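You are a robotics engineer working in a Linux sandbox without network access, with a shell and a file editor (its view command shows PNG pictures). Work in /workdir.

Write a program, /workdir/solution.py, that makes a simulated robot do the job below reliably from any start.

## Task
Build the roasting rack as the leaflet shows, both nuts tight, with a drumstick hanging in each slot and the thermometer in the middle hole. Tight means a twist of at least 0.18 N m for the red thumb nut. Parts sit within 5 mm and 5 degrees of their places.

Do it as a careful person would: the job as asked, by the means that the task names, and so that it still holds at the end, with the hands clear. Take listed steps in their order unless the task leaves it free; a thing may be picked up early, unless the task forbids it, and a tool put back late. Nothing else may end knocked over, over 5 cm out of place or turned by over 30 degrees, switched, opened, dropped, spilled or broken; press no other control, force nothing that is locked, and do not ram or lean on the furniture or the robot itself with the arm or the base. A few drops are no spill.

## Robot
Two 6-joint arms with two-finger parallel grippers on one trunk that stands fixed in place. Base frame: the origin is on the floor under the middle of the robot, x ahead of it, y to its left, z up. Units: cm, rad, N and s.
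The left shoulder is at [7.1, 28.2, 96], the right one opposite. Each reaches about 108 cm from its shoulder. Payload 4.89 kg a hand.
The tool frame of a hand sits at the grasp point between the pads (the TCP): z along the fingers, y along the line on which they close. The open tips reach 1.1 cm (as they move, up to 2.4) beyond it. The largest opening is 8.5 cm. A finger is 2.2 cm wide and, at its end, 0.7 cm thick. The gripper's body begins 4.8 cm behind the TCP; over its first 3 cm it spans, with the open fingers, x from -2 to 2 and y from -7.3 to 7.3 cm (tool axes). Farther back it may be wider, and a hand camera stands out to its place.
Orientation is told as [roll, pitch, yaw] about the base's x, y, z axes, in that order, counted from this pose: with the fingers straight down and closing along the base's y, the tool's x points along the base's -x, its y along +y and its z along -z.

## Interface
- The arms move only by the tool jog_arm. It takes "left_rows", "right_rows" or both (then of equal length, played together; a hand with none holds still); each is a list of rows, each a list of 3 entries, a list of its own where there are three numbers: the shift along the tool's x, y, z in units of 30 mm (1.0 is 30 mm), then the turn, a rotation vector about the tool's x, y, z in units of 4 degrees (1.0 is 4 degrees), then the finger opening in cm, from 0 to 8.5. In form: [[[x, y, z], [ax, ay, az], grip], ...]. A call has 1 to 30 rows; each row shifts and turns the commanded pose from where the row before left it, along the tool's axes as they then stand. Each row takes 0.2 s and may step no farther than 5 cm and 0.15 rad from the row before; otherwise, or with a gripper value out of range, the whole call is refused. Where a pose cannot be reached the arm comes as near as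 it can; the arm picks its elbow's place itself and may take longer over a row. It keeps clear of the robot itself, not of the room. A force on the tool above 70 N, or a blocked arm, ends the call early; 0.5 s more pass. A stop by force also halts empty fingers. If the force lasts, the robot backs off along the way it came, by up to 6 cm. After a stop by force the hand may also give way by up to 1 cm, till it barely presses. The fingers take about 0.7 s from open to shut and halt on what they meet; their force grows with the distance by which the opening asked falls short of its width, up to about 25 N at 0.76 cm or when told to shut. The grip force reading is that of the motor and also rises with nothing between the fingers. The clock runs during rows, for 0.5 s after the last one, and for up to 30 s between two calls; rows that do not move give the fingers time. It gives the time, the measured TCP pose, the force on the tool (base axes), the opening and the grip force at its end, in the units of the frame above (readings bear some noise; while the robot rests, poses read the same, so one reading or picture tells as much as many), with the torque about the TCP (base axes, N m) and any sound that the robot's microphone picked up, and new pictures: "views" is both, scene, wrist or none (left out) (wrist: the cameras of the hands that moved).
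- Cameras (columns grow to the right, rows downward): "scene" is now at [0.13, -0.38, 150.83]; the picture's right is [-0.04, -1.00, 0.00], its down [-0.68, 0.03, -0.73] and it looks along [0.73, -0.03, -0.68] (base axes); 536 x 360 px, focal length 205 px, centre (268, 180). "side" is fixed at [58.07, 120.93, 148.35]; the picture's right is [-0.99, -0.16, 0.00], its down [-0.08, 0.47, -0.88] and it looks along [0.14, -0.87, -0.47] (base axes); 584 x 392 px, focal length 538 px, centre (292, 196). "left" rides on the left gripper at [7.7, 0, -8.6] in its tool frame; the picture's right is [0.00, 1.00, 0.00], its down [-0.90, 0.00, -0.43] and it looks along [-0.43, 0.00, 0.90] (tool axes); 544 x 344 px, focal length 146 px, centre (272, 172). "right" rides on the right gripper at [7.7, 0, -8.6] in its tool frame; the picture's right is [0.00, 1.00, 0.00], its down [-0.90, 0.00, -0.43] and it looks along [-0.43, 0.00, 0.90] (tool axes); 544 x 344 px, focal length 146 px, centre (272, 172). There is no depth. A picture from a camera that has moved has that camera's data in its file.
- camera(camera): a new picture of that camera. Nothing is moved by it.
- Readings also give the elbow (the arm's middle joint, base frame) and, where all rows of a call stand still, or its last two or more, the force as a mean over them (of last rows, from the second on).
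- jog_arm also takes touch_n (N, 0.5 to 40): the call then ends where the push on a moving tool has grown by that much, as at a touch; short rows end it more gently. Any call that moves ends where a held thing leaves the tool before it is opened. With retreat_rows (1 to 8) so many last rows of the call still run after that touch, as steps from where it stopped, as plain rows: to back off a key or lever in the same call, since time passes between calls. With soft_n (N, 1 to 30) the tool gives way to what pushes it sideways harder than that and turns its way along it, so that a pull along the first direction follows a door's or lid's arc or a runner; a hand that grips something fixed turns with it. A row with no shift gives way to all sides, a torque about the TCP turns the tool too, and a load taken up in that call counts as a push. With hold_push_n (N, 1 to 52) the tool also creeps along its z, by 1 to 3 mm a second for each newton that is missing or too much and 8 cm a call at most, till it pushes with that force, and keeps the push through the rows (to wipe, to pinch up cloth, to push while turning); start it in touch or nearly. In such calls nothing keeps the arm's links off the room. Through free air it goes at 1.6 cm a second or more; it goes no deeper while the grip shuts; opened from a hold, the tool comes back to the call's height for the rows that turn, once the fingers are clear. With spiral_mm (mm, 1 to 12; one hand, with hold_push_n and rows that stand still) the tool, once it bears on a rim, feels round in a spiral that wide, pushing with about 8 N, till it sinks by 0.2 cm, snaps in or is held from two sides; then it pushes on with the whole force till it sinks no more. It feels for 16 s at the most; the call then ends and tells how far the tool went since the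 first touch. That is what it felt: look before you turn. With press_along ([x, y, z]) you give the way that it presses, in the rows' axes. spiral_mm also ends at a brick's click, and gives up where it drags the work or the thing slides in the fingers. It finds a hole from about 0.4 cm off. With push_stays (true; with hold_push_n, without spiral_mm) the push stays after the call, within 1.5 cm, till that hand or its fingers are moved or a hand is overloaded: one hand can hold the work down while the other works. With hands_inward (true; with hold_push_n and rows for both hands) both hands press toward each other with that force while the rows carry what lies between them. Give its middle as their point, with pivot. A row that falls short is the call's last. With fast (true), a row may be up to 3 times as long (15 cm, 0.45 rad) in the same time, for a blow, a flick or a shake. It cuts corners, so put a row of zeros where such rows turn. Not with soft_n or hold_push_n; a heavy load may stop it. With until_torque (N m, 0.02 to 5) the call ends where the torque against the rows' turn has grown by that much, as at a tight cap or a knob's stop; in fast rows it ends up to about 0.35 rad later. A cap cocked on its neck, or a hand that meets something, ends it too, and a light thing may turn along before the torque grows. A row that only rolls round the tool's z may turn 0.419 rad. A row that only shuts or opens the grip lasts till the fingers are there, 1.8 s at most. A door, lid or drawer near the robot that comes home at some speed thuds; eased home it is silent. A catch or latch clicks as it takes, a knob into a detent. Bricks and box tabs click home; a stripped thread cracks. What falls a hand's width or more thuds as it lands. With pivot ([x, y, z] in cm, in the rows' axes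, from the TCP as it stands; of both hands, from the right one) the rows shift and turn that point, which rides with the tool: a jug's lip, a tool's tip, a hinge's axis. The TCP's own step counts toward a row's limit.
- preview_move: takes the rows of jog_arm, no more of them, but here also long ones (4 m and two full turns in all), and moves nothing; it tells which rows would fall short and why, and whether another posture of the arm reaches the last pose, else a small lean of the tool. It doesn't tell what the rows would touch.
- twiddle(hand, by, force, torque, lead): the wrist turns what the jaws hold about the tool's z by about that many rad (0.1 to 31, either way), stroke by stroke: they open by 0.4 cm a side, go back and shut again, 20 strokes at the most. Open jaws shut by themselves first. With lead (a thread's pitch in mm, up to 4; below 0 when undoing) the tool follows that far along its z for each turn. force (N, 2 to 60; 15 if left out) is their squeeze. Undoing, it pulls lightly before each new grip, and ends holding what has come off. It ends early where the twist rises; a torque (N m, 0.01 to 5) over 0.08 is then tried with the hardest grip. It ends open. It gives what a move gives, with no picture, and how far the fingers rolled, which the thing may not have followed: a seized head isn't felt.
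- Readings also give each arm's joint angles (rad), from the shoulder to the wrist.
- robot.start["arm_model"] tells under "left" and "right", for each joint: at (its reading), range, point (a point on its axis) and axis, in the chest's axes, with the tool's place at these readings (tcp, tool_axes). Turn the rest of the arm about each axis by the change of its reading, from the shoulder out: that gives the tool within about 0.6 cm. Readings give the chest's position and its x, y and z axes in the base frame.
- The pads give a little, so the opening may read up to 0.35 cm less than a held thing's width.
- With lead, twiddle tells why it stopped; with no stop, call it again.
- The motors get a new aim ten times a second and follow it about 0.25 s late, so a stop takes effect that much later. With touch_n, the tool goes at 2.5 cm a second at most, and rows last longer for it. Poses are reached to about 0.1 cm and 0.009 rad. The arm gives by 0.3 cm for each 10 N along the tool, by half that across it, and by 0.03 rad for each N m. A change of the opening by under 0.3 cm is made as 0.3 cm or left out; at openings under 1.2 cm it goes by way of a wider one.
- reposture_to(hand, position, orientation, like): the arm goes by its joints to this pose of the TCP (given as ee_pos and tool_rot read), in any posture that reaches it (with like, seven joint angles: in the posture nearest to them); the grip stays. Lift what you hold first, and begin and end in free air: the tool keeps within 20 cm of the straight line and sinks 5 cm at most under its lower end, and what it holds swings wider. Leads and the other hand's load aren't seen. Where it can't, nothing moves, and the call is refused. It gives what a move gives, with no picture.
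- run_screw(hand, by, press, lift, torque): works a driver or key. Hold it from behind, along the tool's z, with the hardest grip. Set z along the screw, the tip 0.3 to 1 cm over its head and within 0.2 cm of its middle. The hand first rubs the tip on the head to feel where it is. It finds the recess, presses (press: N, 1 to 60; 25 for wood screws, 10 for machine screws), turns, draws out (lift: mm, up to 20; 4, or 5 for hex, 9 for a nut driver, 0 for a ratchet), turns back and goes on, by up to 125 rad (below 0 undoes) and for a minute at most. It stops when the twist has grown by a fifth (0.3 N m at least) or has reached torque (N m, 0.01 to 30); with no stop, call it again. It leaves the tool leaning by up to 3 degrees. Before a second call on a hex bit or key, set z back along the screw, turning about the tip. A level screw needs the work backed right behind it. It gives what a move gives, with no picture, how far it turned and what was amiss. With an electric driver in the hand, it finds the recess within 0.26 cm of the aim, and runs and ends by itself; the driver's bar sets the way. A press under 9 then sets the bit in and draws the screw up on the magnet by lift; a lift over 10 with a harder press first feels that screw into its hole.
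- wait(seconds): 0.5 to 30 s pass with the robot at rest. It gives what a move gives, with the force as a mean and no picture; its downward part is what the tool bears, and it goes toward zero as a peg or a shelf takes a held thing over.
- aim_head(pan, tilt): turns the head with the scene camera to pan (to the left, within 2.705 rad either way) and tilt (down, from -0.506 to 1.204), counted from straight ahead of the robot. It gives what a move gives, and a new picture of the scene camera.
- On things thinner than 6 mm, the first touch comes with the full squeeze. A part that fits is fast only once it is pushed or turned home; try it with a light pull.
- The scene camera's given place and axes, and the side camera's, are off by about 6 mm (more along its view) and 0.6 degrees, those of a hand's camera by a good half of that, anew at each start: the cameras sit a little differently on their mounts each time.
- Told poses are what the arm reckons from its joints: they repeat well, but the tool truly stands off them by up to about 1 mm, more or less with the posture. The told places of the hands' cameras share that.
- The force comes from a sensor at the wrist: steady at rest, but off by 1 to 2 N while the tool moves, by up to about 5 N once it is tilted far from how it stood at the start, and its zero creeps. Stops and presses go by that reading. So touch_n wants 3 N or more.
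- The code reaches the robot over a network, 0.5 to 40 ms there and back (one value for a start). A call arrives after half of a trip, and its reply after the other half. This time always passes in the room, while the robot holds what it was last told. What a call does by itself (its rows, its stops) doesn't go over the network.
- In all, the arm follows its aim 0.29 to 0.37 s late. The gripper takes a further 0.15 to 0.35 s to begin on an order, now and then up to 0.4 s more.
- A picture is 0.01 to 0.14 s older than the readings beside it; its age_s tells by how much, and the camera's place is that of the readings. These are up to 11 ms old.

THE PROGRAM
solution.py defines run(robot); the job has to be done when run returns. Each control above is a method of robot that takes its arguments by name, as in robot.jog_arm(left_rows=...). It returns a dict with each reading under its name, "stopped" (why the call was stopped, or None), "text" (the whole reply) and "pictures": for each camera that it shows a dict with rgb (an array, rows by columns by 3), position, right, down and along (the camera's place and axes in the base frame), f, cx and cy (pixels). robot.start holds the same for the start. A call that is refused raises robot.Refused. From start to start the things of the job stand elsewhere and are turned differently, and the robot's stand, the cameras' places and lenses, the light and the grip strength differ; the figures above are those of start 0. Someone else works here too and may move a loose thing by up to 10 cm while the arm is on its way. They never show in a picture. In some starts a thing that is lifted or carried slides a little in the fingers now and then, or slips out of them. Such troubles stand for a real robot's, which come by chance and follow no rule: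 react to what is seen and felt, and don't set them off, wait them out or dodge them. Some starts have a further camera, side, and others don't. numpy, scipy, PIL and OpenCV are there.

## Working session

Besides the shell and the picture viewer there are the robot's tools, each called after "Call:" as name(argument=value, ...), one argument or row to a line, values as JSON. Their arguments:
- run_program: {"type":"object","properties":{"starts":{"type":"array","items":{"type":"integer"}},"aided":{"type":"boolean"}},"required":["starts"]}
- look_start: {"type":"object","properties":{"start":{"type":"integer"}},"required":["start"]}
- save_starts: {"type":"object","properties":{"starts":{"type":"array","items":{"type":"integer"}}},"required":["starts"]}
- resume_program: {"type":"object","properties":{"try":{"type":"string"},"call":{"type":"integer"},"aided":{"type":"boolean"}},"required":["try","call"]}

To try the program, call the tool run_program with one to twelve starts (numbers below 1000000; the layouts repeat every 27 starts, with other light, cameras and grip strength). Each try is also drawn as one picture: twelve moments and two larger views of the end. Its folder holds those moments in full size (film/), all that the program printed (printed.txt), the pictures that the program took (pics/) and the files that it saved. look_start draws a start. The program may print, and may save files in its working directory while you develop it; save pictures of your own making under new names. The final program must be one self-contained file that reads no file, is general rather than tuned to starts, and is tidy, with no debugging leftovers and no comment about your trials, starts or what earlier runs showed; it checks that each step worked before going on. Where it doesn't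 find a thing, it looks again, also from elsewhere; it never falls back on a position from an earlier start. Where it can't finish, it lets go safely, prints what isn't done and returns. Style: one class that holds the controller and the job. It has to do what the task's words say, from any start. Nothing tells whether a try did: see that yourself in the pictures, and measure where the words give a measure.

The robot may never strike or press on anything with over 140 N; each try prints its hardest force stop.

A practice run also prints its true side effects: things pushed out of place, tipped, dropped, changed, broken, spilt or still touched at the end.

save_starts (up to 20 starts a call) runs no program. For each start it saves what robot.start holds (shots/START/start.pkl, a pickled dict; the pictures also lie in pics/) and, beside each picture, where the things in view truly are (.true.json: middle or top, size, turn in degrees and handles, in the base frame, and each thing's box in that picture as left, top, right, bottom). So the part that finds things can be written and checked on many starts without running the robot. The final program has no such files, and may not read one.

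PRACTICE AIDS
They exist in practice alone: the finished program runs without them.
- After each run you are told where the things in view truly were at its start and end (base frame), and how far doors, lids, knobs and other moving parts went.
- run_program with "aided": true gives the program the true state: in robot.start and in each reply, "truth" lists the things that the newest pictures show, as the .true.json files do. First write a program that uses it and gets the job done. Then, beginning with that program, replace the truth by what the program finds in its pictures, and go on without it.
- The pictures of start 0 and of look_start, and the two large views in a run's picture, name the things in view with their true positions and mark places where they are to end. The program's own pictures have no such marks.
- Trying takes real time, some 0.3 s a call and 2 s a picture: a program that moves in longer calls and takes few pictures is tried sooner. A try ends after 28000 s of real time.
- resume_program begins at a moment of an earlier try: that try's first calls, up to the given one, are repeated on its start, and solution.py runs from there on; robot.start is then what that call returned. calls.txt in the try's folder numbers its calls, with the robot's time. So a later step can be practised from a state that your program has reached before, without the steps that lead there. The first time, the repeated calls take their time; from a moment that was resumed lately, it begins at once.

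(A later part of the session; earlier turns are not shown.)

```bash
cd /workdir && sed -n 1,340p src/f_job.py
```

```text
class RackBuilder:
    """The controller of both arms, and the job. A step that goes wrong raises RuntimeError."""

    def __init__(self, robot):
        self.robot = robot
        self.reading = robot.start
        self.opening = {hand: 8.5 for hand in SIDE}
        self.mount = {hand: frame() for hand in SIDE}
        self.held = {hand: None for hand in SIDE}
        self.things = []
        self.pan = self.board = None

    # Readings and plain moves

    def call(self, control, **arguments):
        """Runs a control of the robot and tells why it was stopped, if it was."""
        try:
            self.reading = getattr(self.robot, control)(**arguments)
        except self.robot.Refused as refusal:
            raise RuntimeError(f"{control} was refused: {refusal}") from refusal
        for hand, part in self.held.items():
            if part:
                part.pose = self.tool(hand) @ part.grip
        return self.reading["stopped"]

    def tool(self, hand):
        axes = Rotation.from_euler("xyz", self.reading[hand + "_tool_rot"]).as_matrix() @ DOWNWARD
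        return frame(self.reading[hand + "_ee_pos"], axes)

    def gap(self, hand):
        return self.reading[hand + "_finger_gap"]

    def jog(self, hand, poses, **options):
        """Runs the tool through the poses; tells whether something stopped it."""
        for first in range(0, len(poses), 30):
            way = [self.tool(hand), *poses[first:first + 30]]
            if norm(at(way[1]) - at(way[0])) > 4.9 or norm(swing(way[0], way[1])) > 0.148:
                return True
            rows = [[(at(inv(a), at(b)) / 3).tolist(), (np.degrees(swing(a, b)) / 4).tolist(), self.opening[hand]]
                    for a, b in zip(way, way[1:])]
            stopped = self.call("jog_arm", **{hand + "_rows": rows}, **options)
            self.check_hold(hand)
            if stopped:
                return True
        return False

    def move(self, hand, goal, step=1.0, within=0.6):
        """A straight move through free air."""
        for _ in range(4):
            stopped = self.jog(hand, straight(hand, self.tool(hand), goal, step))
            miss = apart(self.tool(hand), goal)
            if miss < within:
                return
            if stopped and norm(self.reading[hand + "_wrist_force"]) > 15:
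                break
        if miss > 1.0:
            raise RuntimeError(f"the {hand} arm was held up")

    def feel(self, hand, goal, force, step=0.3):
        """A straight move that ends at a touch; tells whether there was one."""
        return self.jog(hand, between(self.tool(hand), goal, step, 0.05), touch_n=force)

    def set_jaws(self, hand, opening):
        self.opening[hand] = float(np.clip(opening, 0, 8.5))
        self.jog(hand, [self.tool(hand)])
        for _ in range(4):
            before = self.gap(hand)
            self.call("wait", seconds=0.5)
            if abs(self.gap(hand) - before) < 0.03:
                return

    def check_hold(self, hand):
        part = self.held[hand]
        if part and not self.grips(hand, part):
            self.held[hand], part.grip, part.lost = None, None, True
            raise RuntimeError(f"the {part.name} slipped out of the fingers")

    def grips(self, hand, part):
        return abs(self.gap(hand) - KINDS[part.kind].width) < 0.7 and self.reading[hand + "_grasp_force"] > 1

    # Keeping clear

    def solids(self, *but):
        return np.vstack([box((0, 0, 0))] + [placed(SOLIDS[t.kind], t.pose) for t in self.things
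                                             if t not in but and not t.lost])

    def arm_solids(self, hand):
        pose = self.tool(hand)[None]
        return as_solids(np.vstack([carried(hand_balls(self.gap(hand)), pose)[0], posture(hand, pose)[2][0]]))

    def room(self, hand, poses, gap, *but, load=None, other_arm=True):
        """For each pose of the tool, the least clearance of arm and load; -9 where it is out of reach."""
        spare, roll, arm = posture(hand, poses)
        room = np.full(len(poses), -9.0)
        able = (spare > 0.1) & (np.abs(roll) < ROLL_LIMIT)
        if able.any():
            balls = hand_balls(gap)
            if load:
                balls = np.vstack([balls, as_balls(placed(SOLIDS[load.kind], load.grip))])
            balls = np.concatenate([carried(balls, poses[able]), arm[able]], 1)
            room[able] = clearance(balls, self.solids(load, *but))
            if other_arm:
                between_arms = clearance(balls, self.arm_solids(OTHER[hand])) - ARM_MARGIN + MARGIN
                room[able] = np.minimum(room[able], between_arms)
        return room

    def route(self, hand, goal):
        """Poses that lead to the goal by clear, straight legs, or None."""
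        ends, gap, load = np.array([self.tool(hand), goal]), self.opening[hand], self.held[hand]
        at_ends = self.room(hand, ends, gap, load=load)
        if at_ends[1] < -0.1:
            return None
        stops = [shifted(end, shift) for end in ends
                 for shift in ((0, 0, 5), (0, 0, 12), (0, 0, 22), (-7, 0, 1), (-14, 0, 4), (-10, 0, 14), (-20, 0, 20))]
        stops += [backed(end, 9) for end in ends] + [PARK[hand]]
        stops += [frame((x, y * SIDE[hand], 112), aim(25)) for x, y in ((60, 15), (72, 35))]
        stops = np.concatenate([ends, np.array(stops)[self.room(hand, np.array(stops), gap, load=load) > 1]])

        def is_clear(a, b):
            poses = straight(hand, stops[a], stops[b], 2.0)
            needed = [r - 0.3 + 0.15 * np.array([apart(p, end) for p in poses]) for r, end in zip(at_ends, ends)]
            return np.all(self.room(hand, poses, gap, load=load) >= np.minimum(MARGIN, np.minimum(*needed)))

        lengths = np.array([[8 + apart(a, b) for b in stops] for a in stops])
        cleared = set()
        while True:
            before = dijkstra(lengths, indices=0, return_predecessors=True)[1]
            if before[1] < 0:
                return None
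            path = [1]
            while path[0]:
                path.insert(0, before[path[0]])
            for leg in zip(path, path[1:]):
                if leg not in cleared and not is_clear(*leg):
                    lengths[leg] = np.inf
                    break
                cleared.add(leg)
            else:
                return stops[path[1:]]

    def go(self, hand, goal, within=0.6):
        """Takes the tool to the goal round all that is known; the other arm makes way if it has to."""
        other = OTHER[hand]
        legs = self.route(hand, goal)
        if legs is None and not self.held[other] and apart(self.tool(other), PARK[other]) > 3:
            self.follow(other, self.route(other, PARK[other]), 1.0)
            legs = self.route(hand, goal)
        self.follow(hand, legs, within)

    def follow(self, hand, legs, within):
        if legs is None:
            raise RuntimeError(f"the {hand} arm has no clear way")
        step = 2.0 if self.held[hand] else 3.5
        for leg in legs[:-1]:
            self.move(hand, leg, step, 1.0)
        self.move(hand, legs[-1], step, within)

    def park(self, hand):
        if apart(self.tool(hand), PARK[hand]) > 3:
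            self.go(hand, PARK[hand], 1.0)

    # Looking

    def look(self, camera):
        self.call("wait", seconds=0.5)
        picture = self.robot.camera(camera=camera)["pictures"][camera]
        axes = Rotation.from_matrix(np.column_stack([picture[k] for k in ("right", "down", "along")])).as_matrix()
        view = Record(rgb=cv2.GaussianBlur(picture["rgb"].astype(np.float32) / 255, (0, 0), 0.6), slopes={},
                      f=picture["f"], centre=np.array([picture["cx"], picture["cy"]]) - 0.5,
                      pose=frame(picture["position"], axes) @ self.mount.get(camera, frame()),
                      free=np.zeros(picture["rgb"].shape[:2], np.float32),
                      other_arm=np.vstack([self.arm_solids(hand) for hand in SIDE if hand != camera]))
        view.free[3:-3, 3:-3] = 1
        if camera in SIDE:
            mask_fingers(view, self.tool(camera), self.gap(camera))
        return view

    def look_from(self, hand, poses):
        """Views from those of the poses that the hand can get to."""
        views = []
        for pose in poses:
            if self.room(hand, pose[None], self.opening[hand], other_arm=False)[0] > MARGIN:
                self.go(hand, pose, 1.0)
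                views.append(self.look(hand))
        return views

    def measure(self, views, *wanted):
        """Fits things, each given with its play, to the views; tells whether all of them show."""
        for item, play in wanted:
            item.play, item.blockers = play, self.solids(item)
            if item.grip is not None:
                item.hinge = inv(item.grip)
            else:
                item.hinge = inv(item.pose) @ frame(middle_of(item))
        before = [item.pose for item, _ in wanted]
        fit([item for item, _ in wanted], views)
        for (item, _), pose in zip(wanted, before):
            if item.support < SEEN:
                item.pose = pose
        for hand, part in self.held.items():
            if part:
                part.grip = inv(self.tool(hand)) @ part.pose
        return all(item.support >= SEEN for item, _ in wanted)

    def search(self, kind, views, poses, spots, *but, play=RESTING, span=3.0, count=1):
        """The best showing things of a kind that lie as one of the poses does, near one of the spots."""
        shifts = grid((-span, span, 0.4), (-span, span, 0.4), 0)
        blockers, hits, tried, found = self.solids(*but), [], [], []
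        for spot in spots:
            for pose in poses:
                pose = shifted(pose, spot)
                rates = rate(nearest(views, spot), OUTLINES[kind], pose, shifts, blockers=blockers)
                hits.append((rates.max(), shifted(pose, shifts[rates.argmax()])))
        for _, pose in sorted(hits, key=lambda hit: -hit[0]):
            item = thing(kind, kind, pose)
            if len(tried) < 6 + 3 * count and all(apart(pose, other) > 3 for other in tried):
                if kind not in KINDS or is_plausible(item, views, blockers):
                    tried.append(pose)
                    item.play, item.blockers, item.hinge = play, blockers, inv(pose) @ frame(middle_of(item))
                    fit([item], nearest(views, at(pose)))
                    found.append(item)
        chosen = []
        for item in sorted(found, key=lambda item: -item.support):
            taken = any(norm(middle_of(item) - middle_of(other)) < (12 if kind == "tray" else 2.4) for other in chosen)
            if item.support >= SEEN and not taken and len(chosen) < count:
                item.name = f"{kind} {len(chosen) + 1}" if count > 1 else kind
                chosen.append(item)
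        return chosen

    def search_board(self, kind, views, poses, *but, spots=None, **options):
        """A search at the given spots of the board, or all over and around it."""
        if spots is None:
            spots = grid((-BOARD[0] - 2, BOARD[0] + 3, 6), (-BOARD[1] - 1, BOARD[1] + 3, 6), 0)
        spots = at(self.board.pose, spots)
        if kind in KINDS and KINDS[kind].hue:
            points = spots[:, None] + grid((-3, 3, 1), (-3, 3, 1), (0, 2, 1))
            votes = sum(coloured(view, points, KINDS[kind].hue)[0].astype(int) for view in views)
            spots = spots[votes.max(1) >= 2]
        poses = [frame(axes=self.board.pose[:3, :3]) @ pose for pose in poses]
        return self.search(kind, views, poses, spots, *but, **options)

    # Taking stock

    def find_pan(self):
        views = []
        for ahead, inward, tilt in ((0, 0, 0), (12, 15, 15), (0, 15, 35)):
            for hand, side in SIDE.items():
                self.move(hand, frame(at(PARK[hand]) + (ahead, -side * inward, 0), aim(tilt)), 3.5, 1.0)
            views += [self.look(camera) for camera in ("left", "right", "scene")]
            shifts = grid((-6, 6, 1.5), (-6, 6, 1.5), (-10, 10, 2))
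            hits = []
            for spot in grid((66, 105, 13), (-26, 26, 13), 80):
                for yaw in (-8, 0, 8):
                    rates = rate(views, pan_outline, frame(spot, turn(Z, yaw)), shifts, 2.0)
                    hits.append((rates.max(), frame(spot + shifts[rates.argmax()], turn(Z, yaw))))
            pans = [thing("pan", "pan", pose) for _, pose in sorted(hits, key=lambda hit: -hit[0])[:4]]
            for pan in pans:
                pan.play = (3, 3, 3, 0, 0, 8)
                fit([pan], views, (4, 4, 3, 3, 2, 2, 1.4, 1.4))
            self.pan = max(pans, key=lambda pan: pan.support)
            if self.pan.support > 0.3:
                return
        raise RuntimeError("the pan was not found")

    def overview(self, hand, back=0.0):
        """Views of one half of the board from above, with the camera turned all ways."""
        side = SIDE[hand]
        spots = ((-14, 34, 24, 20, 0), (-2, 30, 21, 0, 0), (-8, 24, 21, 0, -90),
                 (-10, 8, 21, 0, 0), (-8, 14, 21, 0, 90), (0, 20, 22, 30, 150))
        views = self.look_from(hand, [frame(at(self.pan.pose, (x - back, side * y, z)), aim(tilt, 0, side * spin))
                                      for x, y, z, tilt, spin in spots])
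        self.park(hand)
        return views

    def calibrate(self, hand, views):
        """Fits the place of a hand's camera, and the pan's, to views of the pan."""
        self.pan.play = (1, 1, 1, 0, 0, 2)
        for self.pan.shape in (pan_outline, sockets_outline):
            self.mount[hand] = self.mount[hand] @ fit([self.pan], views, (4, 4, 3, 3, 2, 2, 1.4, 1, 1, 0.7, 0.7), MOUNT)
        if self.pan.support < SEEN:
            raise RuntimeError(f"the {hand} camera does not see the pan's sockets")

    def take_stock(self):
        """Finds the whole kit, and where the hands' cameras truly sit."""
        self.find_pan()
        views = []
        for hand in SIDE:
            own = self.overview(hand)
            self.calibrate(hand, own)
            views += own
        self.find_kit(views)

    def find_kit(self, views):
        self.measure(views, (self.pan, (1, 1, 1, 0, 0, 2)))
        level = self.pan.pose @ frame(BOARD_LEVEL * Z)
        boards = self.search("board", views, [frame(axes=level[:3, :3])], [at(level)], play=LEVEL, span=8)
        if not boards:
            raise RuntimeError("the board was not found")
        self.board = boards[0]
        self.things += [self.board, self.pan]
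        self.things += [thing(hand + " socket", "socket", self.pan.pose @ frame(side * POST_SPAN * Y))
                        for hand, side in SIDE.items()]
        self.things += self.search_board("tray", views, [frame()], play=LEVEL, count=2)
        for kind, count in KIT:
            self.find_parts(kind, count, views)

    def find_parts(self, kind, count, views):
        how = KINDS[kind]
        parts = self.search_board(kind, views, how.stowed, spots=how.stands, count=count)
        if len(parts) < count:
            views = views + self.overview("left", 6) + self.overview("right", 6)
            parts = self.search_board(kind, views, how.stowed, spots=how.stands, count=count)
        if len(parts) < count:
            parts = self.search_board(kind, views, how.stowed + how.fallen, play=LOOSE, count=count)
        if len(parts) < count:
            raise RuntimeError(f"{len(parts)} of {count} were found of the {kind}s")
        self.things += parts

    def parts(self, kind):
        return [item for item in self.things if item.kind == kind]

    def watch(self, hand, points, *but, eyes=()):
        """Brings a hand's camera to where it sees the points well, and from another side than the eyes."""
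        middle = np.mean(points, 0)
        ways = grid((15, 55, 20), (-90, 90, 15), (16, 36, 4), (-35, 35, 35))
        poses = np.array([self.tool(hand)] + [sighting(middle, aim(tilt, heading), distance, right)
                                              for tilt, heading, distance, right in ways])
        poses = poses[self.room(hand, poses, self.opening[hand]) > MARGIN + 0.1]
        solids, costs = np.vstack([self.solids(*but), self.arm_solids(OTHER[hand])]), []
        for pose in poses:
            camera = pose @ CAMERA
            sight, seen = middle - at(camera), at(inv(camera), points)
            framed = (np.abs(seen[:, 0]) < 1.5 * seen[:, 2]) & (np.abs(seen[:, 1] / seen[:, 2] + 0.42) < 0.6)
            alike = [(unit(sight[:2]) @ unit((middle - eye)[:2])) ** 2 for eye in eyes]
            costs.append(norm(sight) / 6 + 3 * max(alike, default=0) + 2 * abs(unit(sight)[2] + 0.5)
                         + 10 * np.mean(hidden(at(camera), points, solids) | ~framed) + apart(pose, self.tool(hand)) / 40)
        for k in np.argsort(costs)[:8]:
            legs = self.route(hand, poses[k])
```

```bash
cd /workdir && sed -n 340,700p src/f_job.py; cat tools/devtail.py tools/ed.py tools/d.sh tools/mv.py tools/off.py tools/build.py
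```

```text
            legs = self.route(hand, poses[k])
            if legs is not None:
                return self.follow(hand, legs, 1.0)
        raise RuntimeError(f"the {hand} hand has no place to watch from")

    def find_again(self, part):
        """Looks for a part that is not where it was: first on that side of the board, then all over."""
        how, views, part.lost = KINDS[part.kind], [], True
        hands = sorted(SIDE, key=lambda hand: -SIDE[hand] * (part.pose[1, 3] - self.pan.pose[1, 3]))
        for back in (0, 8):
            for hand in hands:
                views += self.overview(hand, back)
                poses = how.fallen + how.stowed * (how.stands is None)
                for found in self.search_board(part.kind, views, poses, play=LOOSE):
                    part.pose, part.lost = found.pose, False
                    if self.examine(part, LOOSE):
                        if lean(part.pose) < 15 and part.kind == "nut":
                            part.pose = frame(middle_of(part) - how.middle)
                        return
                    part.lost = True
        raise RuntimeError(f"the {part.name} was not found again")

    def examine(self, part, play):
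        """Measures a part from three sides, close by."""
        hand = "left" if part.pose[1, 3] > 0 else "right"
        self.park(OTHER[hand])
        views = []
        for _ in range(3):
            self.watch(hand, middle_of(part) + np.vstack([np.eye(3), -np.eye(3)[:2]]), part,
                       eyes=[at(view.pose) for view in views])
            views.append(self.look(hand))
        return self.measure(views, (part, play))

    # Taking and leaving

    def easiest(self, hand, part, poses, grasp, gap, entry):
        """The easiest way to have this grasp on a part at one of the poses, which it enters or leaves by entry."""
        poses = variants(part.kind, poses)
        tools = poses @ grasp
        outside = tools.copy()
        outside[:, :3, 3] += entry
        rooms = [self.room(hand, stage, gap, part, other_arm=False) for stage in (tools, outside, backed(tools, 5))]
        room = np.min(rooms, 0)
        spare, roll, _ = posture(hand, tools)
        spare = np.minimum(spare, posture(hand, outside)[0])
        cost = (np.maximum(1.5 - room, 0) + 10 * np.maximum(0.15 - room, 0) + np.maximum(2 - spare, 0) / 2
                + 0.2 * np.abs(roll) + 2 * np.abs(tools[:, 1, 2]) + np.array([lean(pose) for pose in poses]) / 5)
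        if self.held[hand]:
            cost += np.array([apart(tool, self.tool(hand)) for tool in outside]) / 10
        cost[room < -0.4] = np.inf
        best = cost.argmin()
        return Record(cost=cost[best] - min(map(lean, poses)) / 5, hand=hand, tool=tools[best], pose=poses[best])

    def ways(self, part, poses, gap, entry, count=None):
        """The easiest way for each hand and grasp."""
        ways = [[self.easiest(hand, part, poses, g, gap, entry) for hand in SIDE] for g in KINDS[part.kind].grasps[:count]]
        for rank, pair in enumerate(ways):
            for way in pair:
                way.cost += 0.25 * rank
        return sum(ways, [])

    def resting_places(self, part):
        """Poses on the board with free room round them, the nearest first."""
        spots = grid((-BOARD[0] + 4, BOARD[0] - 3, 3), (-36, 36, 4), 0) if part.kind != "rail" else [RAIL_REST * (1, 1, 0)]
        poses = [self.board.pose @ shifted(rest, spot) for spot in spots for rest in KINDS[part.kind].rests]
        balls, solids = as_balls(SOLIDS[part.kind]), self.solids(part)
        free = clearance(carried(balls, np.array([shifted(pose, 2 * Z) for pose in poses])), solids) > 1.7
        poses = [pose for pose, ok in zip(poses, free) if ok]
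        return sorted(poses, key=lambda pose: norm(at(pose) - at(part.pose)))

    def plan(self, seat):
        """Which part to take for a seat and how, and where to put it down if it needs a new grasp."""
        how, plans = KINDS[seat.kind], []
        parts = [part for part in self.parts(seat.kind) if not part.seated and not part.lost]
        takes = {part.name: self.ways(part, [part.pose], how.opening, how.lift * Z) for part in parts}
        puts = {part.name: self.ways(part, seat.poses(), how.release, seat.entry, seat.grasps) for part in parts}
        for part in parts:
            plans += [Record(cost=take.cost + put.cost + norm(at(take.pose) - at(put.pose)) / 100,
                             part=part, take=take, stop=None) for take, put in zip(takes[part.name], puts[part.name])]
        if not any(plan.cost < np.inf for plan in plans):
            for part, rest in ((part, rest) for part in parts for rest in self.resting_places(part)):
                stops = self.ways(part, [rest], how.opening, how.lift * Z)
                onward = min(stop.cost + put.cost for stop, put in zip(stops, puts[part.name]))
                plans += [Record(cost=take.cost + stop.cost + onward + norm(at(take.pose) - at(rest)) / 20,
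                                 part=part, take=take, stop=rest) for take, stop in zip(takes[part.name], stops)]
        if not any(plan.cost < np.inf for plan in plans):
            raise RuntimeError(f"no {seat.kind} can be taken to its place")
        return min(plans, key=lambda plan: plan.cost)

    def fetch(self, seat):
        """Takes up a part for a seat, and tells with which hand."""
        for _ in range(8):
            for part in self.parts(seat.kind):
                if part.lost:
                    self.find_again(part)
            plan = self.plan(seat)
            hand = plan.take.hand
            if self.take(hand, plan.part, inv(plan.part.pose) @ plan.take.tool):
                if plan.stop is None:
                    return hand
                self.put_down(hand, plan.stop)
        raise RuntimeError(f"no {seat.kind} could be taken")

    def take(self, hand, part, grasp):
        """Looks twice on the way in, then grips and lifts; tells False if the part was not where expected."""
        how = KINDS[part.kind]
        self.opening[hand] = how.opening
        for distance, allowed in ((8, 1.5), (4, 0.4)):
            before = middle_of(part)
            self.go(hand, backed(part.pose @ grasp, distance), 0.3)
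            view, standing = self.look(hand), part.kind in ("post", "thermometer") and lean(part.pose) < 10
            if not self.measure([view], (part, STANDING if standing else RESTING)) or not is_plausible(part, [view], self.solids(part)):
                part.lost = True
                return False
            if norm(middle_of(part) - before) > allowed:
                return False
        goal = part.pose @ grasp
        self.move(hand, backed(goal, 3), within=0.3)
        self.feel(hand, goal, 5, 0.5)
        if apart(self.tool(hand), goal) < 0.7:
            self.close_on(hand, part)
        if not self.grips(hand, part):
            self.set_jaws(hand, how.opening)
            self.move(hand, backed(self.tool(hand), 4))
            part.lost = True
            return False
        miss = at(inv(self.tool(hand)), at(goal)) * (1, 0, 1)
        spin = min(variants(part.kind, [frame()]), key=lambda spin: abs((grasp[:3, 1] @ spin[:3, 1]) - 1))
        self.held[hand], part.grip = part, frame(miss) @ inv(grasp) @ spin
        self.move(hand, shifted(self.tool(hand), how.lift * Z), 0.7)
        return True

    def close_on(self, hand, part):
        """Shuts the jaws: fully on a rigid part, and just firmly enough on a drumstick."""
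        if part.kind != "drumstick":
            return self.set_jaws(hand, 0)
        opening = KINDS[part.kind].width - 0.25
        for _ in range(5):
            self.set_jaws(hand, opening + 0.6)
            self.set_jaws(hand, opening)
            force = self.reading[hand + "_grasp_force"]
            if 3.8 < force < 6:
                return
            opening += np.clip((force - 4.8) / 20, -0.2, 0.2)

    def release(self, hand):
        part, self.held[hand] = self.held[hand], None
        part.grip = None
        self.set_jaws(hand, KINDS[part.kind].release)
        self.move(hand, backed(self.tool(hand), 5))

    def tool_for(self, hand, poses, entry):
        """The pose of the tool that has the held part at one of these poses."""
        part = self.held[hand]
        way = self.easiest(hand, part, poses, inv(part.grip), KINDS[part.kind].release, entry)
        if way.cost == np.inf:
            raise RuntimeError(f"the {part.name} cannot be brought to its place as it is held")
        return way.tool

    def put_down(self, hand, rest):
        part = self.held[hand]
        goal = self.tool_for(hand, [rest], 3 * Z)
        self.go(hand, shifted(goal, 2 * Z), 0.3)
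        self.feel(hand, shifted(goal, -0.5 * Z), 4, 0.15)
        self.release(hand)
        part.pose = min(variants(part.kind, [rest]), key=lambda pose: apart(pose, part.pose))

    # Fitting a part to its seat

    def align(self, hand, seat):
        """Brings the held part just before its seat, while the cameras see the two together.

        Returns the pose of the tool that has it seated.
        """
        part = self.held[hand]
        self.go(hand, shifted(self.tool_for(hand, seat.poses(), seat.entry), seat.entry + seat.standoff), 0.3)
        if OTHER[hand] in self.cameras(hand, seat):
            self.opening[OTHER[hand]] = 2.0
            self.watch(OTHER[hand], seat.points(), eyes=[at(self.tool(hand) @ CAMERA)])
        for attempt in range(4):
            supports = [(item, BUILT[item.kind]) for item in seat.supports if not attempt or part.kind != "rail"]
            if not self.measure([self.look(h) for h in self.cameras(hand, seat)], (part, IN_HAND), *supports):
                raise RuntimeError(f"the {part.name} or its place does not show")
            goal = self.tool_for(hand, seat.poses(), seat.entry)
            if attempt and apart(self.tool(hand), shifted(goal, seat.entry)) < 0.4:
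                break
            self.move(hand, shifted(goal, seat.entry), 0.7, 0.3)
        return goal

    def cameras(self, hand, seat):
        return [hand, OTHER[hand]] if len(seat.points()) else [hand]

    def push_home(self, hand, seat, goal, force, slack):
        """Lowers the held part till it bears; short of its seat by more than slack, it hops and tries again."""
        for hop in HOPS:
            self.move(hand, shifted(goal, hop + seat.entry - 0.2 * Z), 0.5, 0.3)
            self.feel(hand, shifted(goal, hop - 0.3 * Z), force, 0.15)
            if self.tool(hand)[2, 3] - goal[2, 3] < slack:
                return
        self.move(hand, shifted(goal, seat.entry), 0.5)
        raise RuntimeError(f"the {self.held[hand].name} did not go in")

    def set_post(self, hand, seat, goal):
        self.push_home(hand, seat, goal, 10, 1.8)
        self.release(hand)

    def set_rail(self, hand, seat, goal):
        self.push_home(hand, seat, goal, 6, 0.35)
        self.release(hand)

    def set_nut(self, hand, seat, goal):
        self.start_thread(hand, seat, goal)
        self.tighten(hand)

    def start_thread(self, hand, seat, goal):
        """Sets the nut on its stud and turns it on, then makes sure by a light pull that it has caught."""
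        nut = self.held[hand]
        self.call("wait", seconds=0.5)
        free = self.reading[hand + "_wrist_force"][2]
        self.feel(hand, shifted(goal, -0.8 * Z), 4, 0.1)
        rolls = np.linspace(0, ROLL_LIMIT - 0.3 - posture(hand, self.tool(hand)[None])[1][0], 26)[1:]
        self.jog(hand, [nut.pose @ frame(axes=turn(Z, -np.degrees(r))) @ inv(nut.grip) for r in rolls], hold_push_n=4)
        down = self.tool(hand)
        self.jog(hand, between(down, shifted(down, 0.4 * Z), 0.1, 0.1))
        self.call("wait", seconds=0.5)
        if self.reading[hand + "_wrist_force"][2] > free - 1:
            self.move(hand, shifted(down, seat.entry))
            raise RuntimeError(f"the {nut.name} did not catch its thread")
        self.move(hand, down, 0.1, 0.1)

    def tighten(self, hand):
        nut, self.held[hand] = self.held[hand], None
        nut.grip, start = None, self.tool(hand)
        for _ in range(6):
            stopped = self.call("twiddle", hand=hand, by=31, force=15, torque=TIGHT, lead=1.0)
            if stopped:
                break
        nut.pose = shifted(nut.pose, at(self.tool(hand)) - at(start))
        self.set_jaws(hand, KINDS["nut"].release)
        self.move(hand, frame(at(self.tool(hand)) + 3 * Z - X, self.tool(hand)[:3, :3]))
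        if not stopped or "torque asked" not in stopped:
            raise RuntimeError(f"the {nut.name} is not tight")

    def hang_drumstick(self, hand, seat, goal):
        self.feel(hand, shifted(goal, 0.2 * X), 5, 0.3)
        if goal[0, 3] - self.tool(hand)[0, 3] > 0.35:
            self.move(hand, shifted(goal, seat.entry), 0.5)
            raise RuntimeError(f"the {self.held[hand].name} did not go into its slot")
        self.feel(hand, shifted(goal, -1.1 * Z), 3, 0.12)
        self.release(hand)

    def set_thermometer(self, hand, seat, goal):
        self.push_home(hand, seat, goal, 4, 3.5)
        self.release(hand)

    def inspect(self, hand, part, seat):
        """Tells whether the part that was just let go sits in its place."""
        part.pose = min(variants(part.kind, [seat.final()]), key=lambda pose: apart(pose, part.pose))
        if not self.measure([self.look(h) for h in self.cameras(hand, seat)], (part, (0.4, 0.4, 0.4, 3, 3, 2)),
                            *((item, BUILT[item.kind]) for item in seat.supports)):
            part.lost = True
            return False
        final = seat.final()
        miss = at(inv(final), middle_of(part)) - KINDS[part.kind].middle
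        return norm(miss) < 0.5 and lean(inv(final) @ part.pose) < 6

    def install(self, seat):
        """Gets a part into a seat, going at it anew when something goes wrong."""
        for _ in range(6):
            try:
                hand = next((hand for hand in SIDE if self.held[hand]), None) or self.fetch(seat)
                part = self.held[hand]
                seat.fit(hand, seat, self.align(hand, seat))
                part.seated = self.inspect(hand, part, seat)
                if part.seated:
                    return
                raise RuntimeError(f"the {part.name} does not sit right")
            except RuntimeError as trouble:
                print(f"{seat.name}: {trouble}")
        raise RuntimeError("it failed again and again")

    # The job

    def seats(self):
        """The places to fill, in the leaflet's order.

        Each tells the part's final pose, the poses to bring it to, the way back out from there,
        the points that have to be seen, the things that bear it, and the step that fits it.
        """
        pan, rail, posts = self.pan, self.parts("rail")[0], self.parts("post")

        def seat(name, kind, base, fit, supports, entry, poses=(frame(),), final=frame(), points=(0.2 * Z,),
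                 standoff=0 * Z, grasps=None):
            return Record(name=name, kind=kind, fit=fit, supports=supports, entry=entry, standoff=standoff, grasps=grasps,
                          poses=lambda: [base() @ pose for pose in poses], final=lambda: base() @ final,
                          points=lambda: at(base(), points))

        def on(item, point):
            return lambda: frame(at(item.pose, point), levelled(pan.pose)[:3, :3])

        def across_posts():
            right, left = sorted((at(post.pose, (POST_SHOULDER + RAIL_THICKNESS) * Z) for post in posts), key=lambda p: p[1])
            return frame((left + right) / 2, turn(Z, np.degrees(np.arctan2(right[0] - left[0], left[1] - right[1]))))

        for socket in self.parts("socket")[::-1]:
            yield seat("the post in the " + socket.name, "post", on(socket, -SOCKET_DEPTH * Z), self.set_post, [socket],
                       3.9 * Z, points=(3.3 * Z, 4.0 * Z), standoff=0.8 * Z)
        yield seat("the rail", "rail", across_posts, self.set_rail, posts, 1.7 * Z,
                   points=np.zeros((0, 3)), standoff=0.5 * Z - 6 * X)
        for post in sorted(posts, key=lambda post: post.pose[1, 3]):
            yield seat("the nut on " + post.name, "nut", on(post, POST_LENGTH * Z), self.set_nut, [post, rail], 0.8 * Z,
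                       [frame(axes=turn(Y, -a)) for a in (0, 1.5, 3, 4.5)], frame(-0.7 * Z), standoff=0.8 * Z, grasps=1)
        for number in (2, 1, 0, 3, 4, 5):
            neck = frame(-KNUCKLE[0][0] * Z)
            yield seat(f"the drumstick in slot {number + 1}", "drumstick", on(rail, (SLOT_END - 0.62, SLOTS[number], 0)),
                       self.hang_drumstick, [rail], -4 * X, [frame(Z, turn(Y, a)) @ neck for a in range(0, 16, 3)], neck,
                       points=(0.2 * Z, -3 * X + 1.3 * Z), standoff=-X)
        yield seat("the thermometer", "thermometer", on(rail, PROBE_HOLE), self.set_thermometer, [rail], 7.4 * Z,
                   points=(0.2 * Z, 1.2 * Z), standoff=1.2 * Z)

    def build(self):
        self.take_stock()
        for seat in self.seats():
            self.install(seat)
        for hand in SIDE:
            self.park(hand)


def run(robot):
    RackBuilder(robot).build()
# ---- dev wrapper ----
import pickle, time, traceback, copy
np.set_printoptions(precision=2,suppress=True,linewidth=170)
TRUE={'post':('post',8.8),'rail':('rail',None),'nut':('nut',.8),'drumstick':('drum',0),'thermometer':('thermo',-2.75),'pan':('pan',None),'socket':('pan',None),'tray':('tray',None)}
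DEV=Record(truth=[],log=[],out=[],views=[],job=None,t0=time.time(),depth=0)
def say(*a):
    DEV.out.append('%6.1f '%DEV.job.reading['time']+'  '*DEV.depth+' '.join(str(x) for x in a))
def centre_of(t):
    return at(t.pose,{'post':(0,0,8.8),'rail':(-.12,0,-.2),'nut':(0,0,.8),'thermometer':(0,0,-2.75),'pan':(.27,0,-1.8),'socket':(.27,-18.62*SIDE.get(t.name[:-7],0),-1.8),'tray':(0,0,.95)}.get(t.kind,(0,0,0)))
def versus(t,truth=None):
    truth=DEV.truth if truth is None else truth
    c=centre_of(t); s='%s sup %.2f at %s lean %.1f'%(t.name,t.support,c,lean(t.pose))
    T=[u for u in truth if t.kind in TRUE and TRUE[t.kind][0] in u['name']]
    if T:
        u=min(T,key=lambda u:norm(u['centre']-c)); s+='/%s E%s'%(u['tilt'],c-u['centre'])
    return s
class Proxy:
    def __init__(s,r): s.r=r; s.start=r.start; s.Refused=r.Refused; s.n=0
    def __getattr__(s,k):
        def f(**a):
            r=getattr(s.r,k)(**a); s.n+=1
            if k=='camera':
                new=r.get('truth') or []
                DEV.last=r['pictures'][a['camera']]; DEV.new=new
                DEV.truth=new+[u for u in DEV.truth if not any(u['name']==w['name'] and norm(np.subtract(u['centre'],w['centre']))<2.5 for w in new)]
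            elif r['stopped'] and 'as much as was asked' not in r['stopped']: say('#%d'%s.n,k,'STOP',r['stopped'][:110])
            return r
        return f
_look=RackBuilder.look
def look(self,camera):
    v=_look(self,camera); v.id=len(DEV.views)
    DEV.views.append(dict(png=cv2.imencode('.png',DEV.last['rgb'])[1],free=np.packbits(v.free>0),shape=v.free.shape,f=v.f,centre=v.centre,view=v,other_arm=v.other_arm,camera=camera,truth=DEV.new,time=self.reading['time'],call=self.robot.n,told={k:x for k,x in DEV.last.items() if k!='rgb'},
        tool=self.tool(camera) if camera in SIDE else None,gap=self.gap(camera) if camera in SIDE else None))
    return v
RackBuilder.look=look
def snap(t): return dict(name=t.name,kind=t.kind,pose=t.pose.copy(),shape=getattr(t.shape,'__name__',None),play=t.play,hinge=t.hinge,blockers=t.blockers,support=t.support)
_measure=RackBuilder.measure
def measure(self,views,*wanted,**kw):
    before=[w[0].pose.copy() for w in wanted]; r=_measure(self,views,*wanted,**kw)
    truth=[u for v in views for u in DEV.views[v.id]['truth']]
    for w,b in zip(wanted,before): say('M%d'%len(DEV.log),versus(w[0],truth),'mv %.2f'%norm(at(b)-at(w[0].pose)))
    DEV.log.append(dict(views=[v.id for v in views],before=before,after=[snap(w[0]) for w in wanted]))
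    return r
RackBuilder.measure=measure
_search=RackBuilder.search
def search(self,kind,views,*a,**kw):
    t=time.time(); r=_search(self,kind,views,*a,**kw); say('search',kind,'%.1fs'%(time.time()-t),len(r))
    for x in r: say('  ',versus(x))
    DEV.log.append(dict(views=[v.id for v in views],before=[x.pose for x in r],after=[snap(x) for x in r]))
    return r
RackBuilder.search=search
def trace(name,show=lambda s,a,r:''):
    if not hasattr(RackBuilder,name): return
    f=getattr(RackBuilder,name)
    def g(self,*a,**k):
        say('#%d'%self.robot.n,name,*[x if isinstance(x,str) else x.name for x in a if isinstance(x,str) or hasattr(x,'name')]); DEV.depth+=1
        try: r=f(self,*a,**k)
        except RuntimeError as e:
            if not getattr(e,'told',0): say('!!!',e); e.told=1
            raise
        finally: DEV.depth-=1
        t=show(self,a,r)
        if t: say('  ->',t)
        return r
    setattr(RackBuilder,name,g)
def hs(s,h): 
    r=s.reading; return 'p %s F %s T %s gap %s/%s'%(r[h+'_ee_pos'],r[h+'_wrist_force'],r[h+'_torque'],r[h+'_finger_gap'],r[h+'_grasp_force'])
def rv(T): return np.r_[T[:3,3],np.degrees(Rotation.from_matrix(T[:3,:3]).as_rotvec())]
trace('find_pan',lambda s,a,r:versus(s.pan))
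trace('calibrate',lambda s,a,r:'%s views %d pan %s'%(rv(s.mount[a[0]]),len(a[1]),at(s.pan.pose)))
trace('feel',lambda s,a,r:'%s short %s %s'%(r,at(a[1])-at(s.tool(a[0])),hs(s,a[0])))
trace('close_on',lambda s,a,r:hs(s,a[0]))
for n in 'take_stock install take find_again put_down align release start_thread tighten inspect recover put_aside nudge'.split(): trace(n)
def run(robot):
    DEV.job=job=RackBuilder(Proxy(robot))
    try: (globals().get('dev_main') or RackBuilder.build)(job)
    except Exception: DEV.out.append(traceback.format_exc()); print(traceback.format_exc()[-200:])
    for v in DEV.views: v['pose']=v.pop('view').pose
    pickle.dump(dict(views=DEV.views,log=DEV.log,things=[snap(t) for t in job.things],mount=job.mount),open('log.pkl','wb'))
    open('dev.txt','w').write('\n'.join(DEV.out)+'\n')
    print('real %.0f s, robot %.0f s, views %d'%(time.time()-DEV.t0,job.reading['time'],len(DEV.views)))
    for l in DEV.out:
        if 0: print(l[:140])
"edit helpers: exec in a script; sub(file, old, new), cut(file, from, to, new)"
import glob
def _p(k): return glob.glob('/workdir/src/%s_*.py'%k)[0] if len(k)==1 else '/workdir/'+k
def sub(k,old,new):
    s=open(_p(k)).read(); assert s.count(old)==1,(s.count(old),old); open(_p(k),'w').write(s.replace(old,new))
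def cut(k,a,b,new):
    s=open(_p(k)).read(); assert s.count(a)==1,(s.count(a),a); i=s.index(a); j=s.index(b,i+1) if b else len(s); open(_p(k),'w').write(s[:i]+new+s[j:])
#!/bin/bash
# d.sh run [from-pattern] [lines]
sed -n "/${2:-install}/,\$p" /workdir/runs/$1/dev.txt | head -${3:-400} | cut -c1-170 | sed 's/  */ /g; s/\[ /[/g; s/ \]/]/g' | grep -v '#[0-9]* \(feel\|close_on\|release\|inspect\)'
"mv.py run size M.. [full] [nodots] [only=k]: overlays of logged measurements into v/a.png"
exec(open('/workdir/tools/off.py').read())
L=load(sys.argv[1]); ims=[]; o=[a for a in sys.argv[3:] if not a.isdigit()]; n=0
only=[int(a[5:]) for a in o if a.startswith('only=')]
for m in [a for a in sys.argv[3:] if a.isdigit()]:
    e=L['log'][int(m)]; P=[unsnap(s) for k,s in enumerate(e['after']) if not only or k in only]; n=max(n,len(e['views']))
    for i in e['views']: ims.append(overlay(mk(L['views'][i]),P,int(sys.argv[2]),(0,0,544,344) if 'full' in o else None,dots='nodots' not in o))
save('/workdir/v/a.png',ims,max(1,1150//int(sys.argv[2])))
"offline replay helpers; exec after building"
import sys,glob,pickle,time,numpy as np,cv2
from PIL import Image
for _f in sorted(glob.glob('/workdir/src/[a-z]_*.py')): exec(compile(open(_f).read(),_f,'exec'))
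np.set_printoptions(precision=2,suppress=True,linewidth=170)
def load(d): return pickle.load(open('/workdir/runs/%s/log.pkl'%d,'rb'))
def mk(v,told=False):
    raw=cv2.imdecode(v['png'],1); t=v['told']
    pose=frame(t['position'],Rotation.from_matrix(np.column_stack([t[k] for k in('right','down','along')])).as_matrix()) if told else v['pose'].copy()
    return Record(raw=raw,rgb=cv2.GaussianBlur(raw.astype(np.float32)/255,(0,0),.6),slopes={},f=v['f'],centre=v['centre'],pose=pose,
        free=np.unpackbits(v['free'])[:np.prod(v['shape'])].reshape(v['shape']).astype(np.float32),other_arm=v['other_arm'],v=v,camera=v['camera'],tag=v.get('tag'))
def unsnap(s,pose=None):
    t=thing(s['name'],s['kind'],s['pose'].copy() if pose is None else pose.copy()); t.play,t.hinge,t.blockers,t.support=s['play'],s['hinge'],s['blockers'],s['support']
    if s['shape'] in globals(): t.shape=globals()[s['shape']]
    return t
def rv(T): return np.r_[T[:3,3],np.degrees(Rotation.from_matrix(T[:3,:3]).as_rotvec())]
def overlay(v,parts,s=4,box=None,pad=12,dots=True):
    px=[draw(v,p.shape,p.pose,p.blockers)[1] for p in parts]; a=np.vstack(px+[project(v,np.array([middle_of(p) for p in parts]))[0]]) if px else None
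    H,W=v.raw.shape[:2]
    l,t,r,b=box or (int(np.clip(a[:,0].min()-pad,0,W-20)),int(np.clip(a[:,1].min()-pad,0,H-20)),int(np.clip(a[:,0].max()+pad,20,W)),int(np.clip(a[:,1].max()+pad,20,H)))
    if s>20: s=min(10,s/max(r-l,b-t))
    im=cv2.resize(v.raw[t:b,l:r],None,fx=s,fy=s,interpolation=cv2.INTER_CUBIC)
    for a in px*dots:
        for q,f in zip(a,read(v.free,a)):
            cv2.circle(im,tuple(np.round(np.clip((q-(l,t)+.5)*s-.5,-9999,9999)).astype(int).tolist()),1 if s>1.5 else 0,(0,255,0) if f>.9 else (255,0,255),-1)
    return im
def save(path,ims,cols=1):
    rows=[]
    for k in range(0,len(ims),cols):
        r=ims[k:k+cols]; h=max(i.shape[0] for i in r)
        rows.append(np.hstack([np.pad(i,((0,h-i.shape[0]),(0,2),(0,0))) for i in r]))
    w=max(i.shape[1] for i in rows)
    Image.fromarray(np.vstack([np.pad(i,((0,2),(0,w-i.shape[1]),(0,0))) for i in rows])).save(path)
TRUE={'post':'post','rail':'rail','nut':'nut','drumstick':'drum','thermometer':'thermo','pan':'pan','tray':'tray'}
def centre_of(t):
    return at(t.pose,{'post':(0,0,8.8),'rail':(-.12,0,-.2),'nut':(0,0,.8),'thermometer':(0,0,-2.75),'pan':(.27,0,-1.8),'tray':(0,0,.95)}.get(t.kind,(0,0,0)))
def err(t,truth):
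    c=centre_of(t); T=[u for u in truth if t.kind in TRUE and TRUE[t.kind] in u['name']]
    return c-min(T,key=lambda u:norm(u['centre']-c))['centre'] if T else np.full(3,np.nan)
def plane(v,T,ar,br,s,g=1):
    u=np.arange(ar[0],ar[1],np.sign(ar[1]-ar[0])/s); w=np.arange(br[0],br[1],np.sign(br[1]-br[0])/s)
    P=at(T,np.stack([*np.meshgrid(u,w),np.zeros((len(w),len(u)))],-1)); px=project(v,P)[0].astype(np.float32)
    im=cv2.remap(v.raw,px,None,cv2.INTER_CUBIC).copy()
    if g:
        for k in np.arange(np.ceil(min(ar)/g)*g,max(ar),g):
            x=min(int(round(abs(k-ar[0])*s)),im.shape[1]-1); im[::6,x]=(0,255,0); cv2.putText(im,'%g'%k,(x+1,10),0,.35,(255,255,0))
        for k in np.arange(np.ceil(min(br)/g)*g,max(br),g):
            y=min(int(round(abs(k-br[0])*s)),im.shape[0]-1); im[y,::6]=(0,255,0); cv2.putText(im,'%g'%k,(1,y-1),0,.35,(255,255,0))
    return im
def job():
    return RackBuilder(Record(start={},Refused=KeyError))
"build.py [dev|final] [extra dev file]: concatenates src into solution.py"
import glob,sys
src=''.join(open(f).read() for f in sorted(glob.glob('/workdir/src/[a-z]_*.py')))
open('/workdir/rack.py','w').write(src)
mode=sys.argv[1] if len(sys.argv)>1 else 'dev'
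if mode=='dev':
    src+='\n\n'+open('/workdir/tools/devtail.py').read()
    for f in sys.argv[2:]: src+='\n\n'+open(f).read()
open('/workdir/solution.py','w').write(src)
print(mode,len(src.splitlines()),'lines')
```

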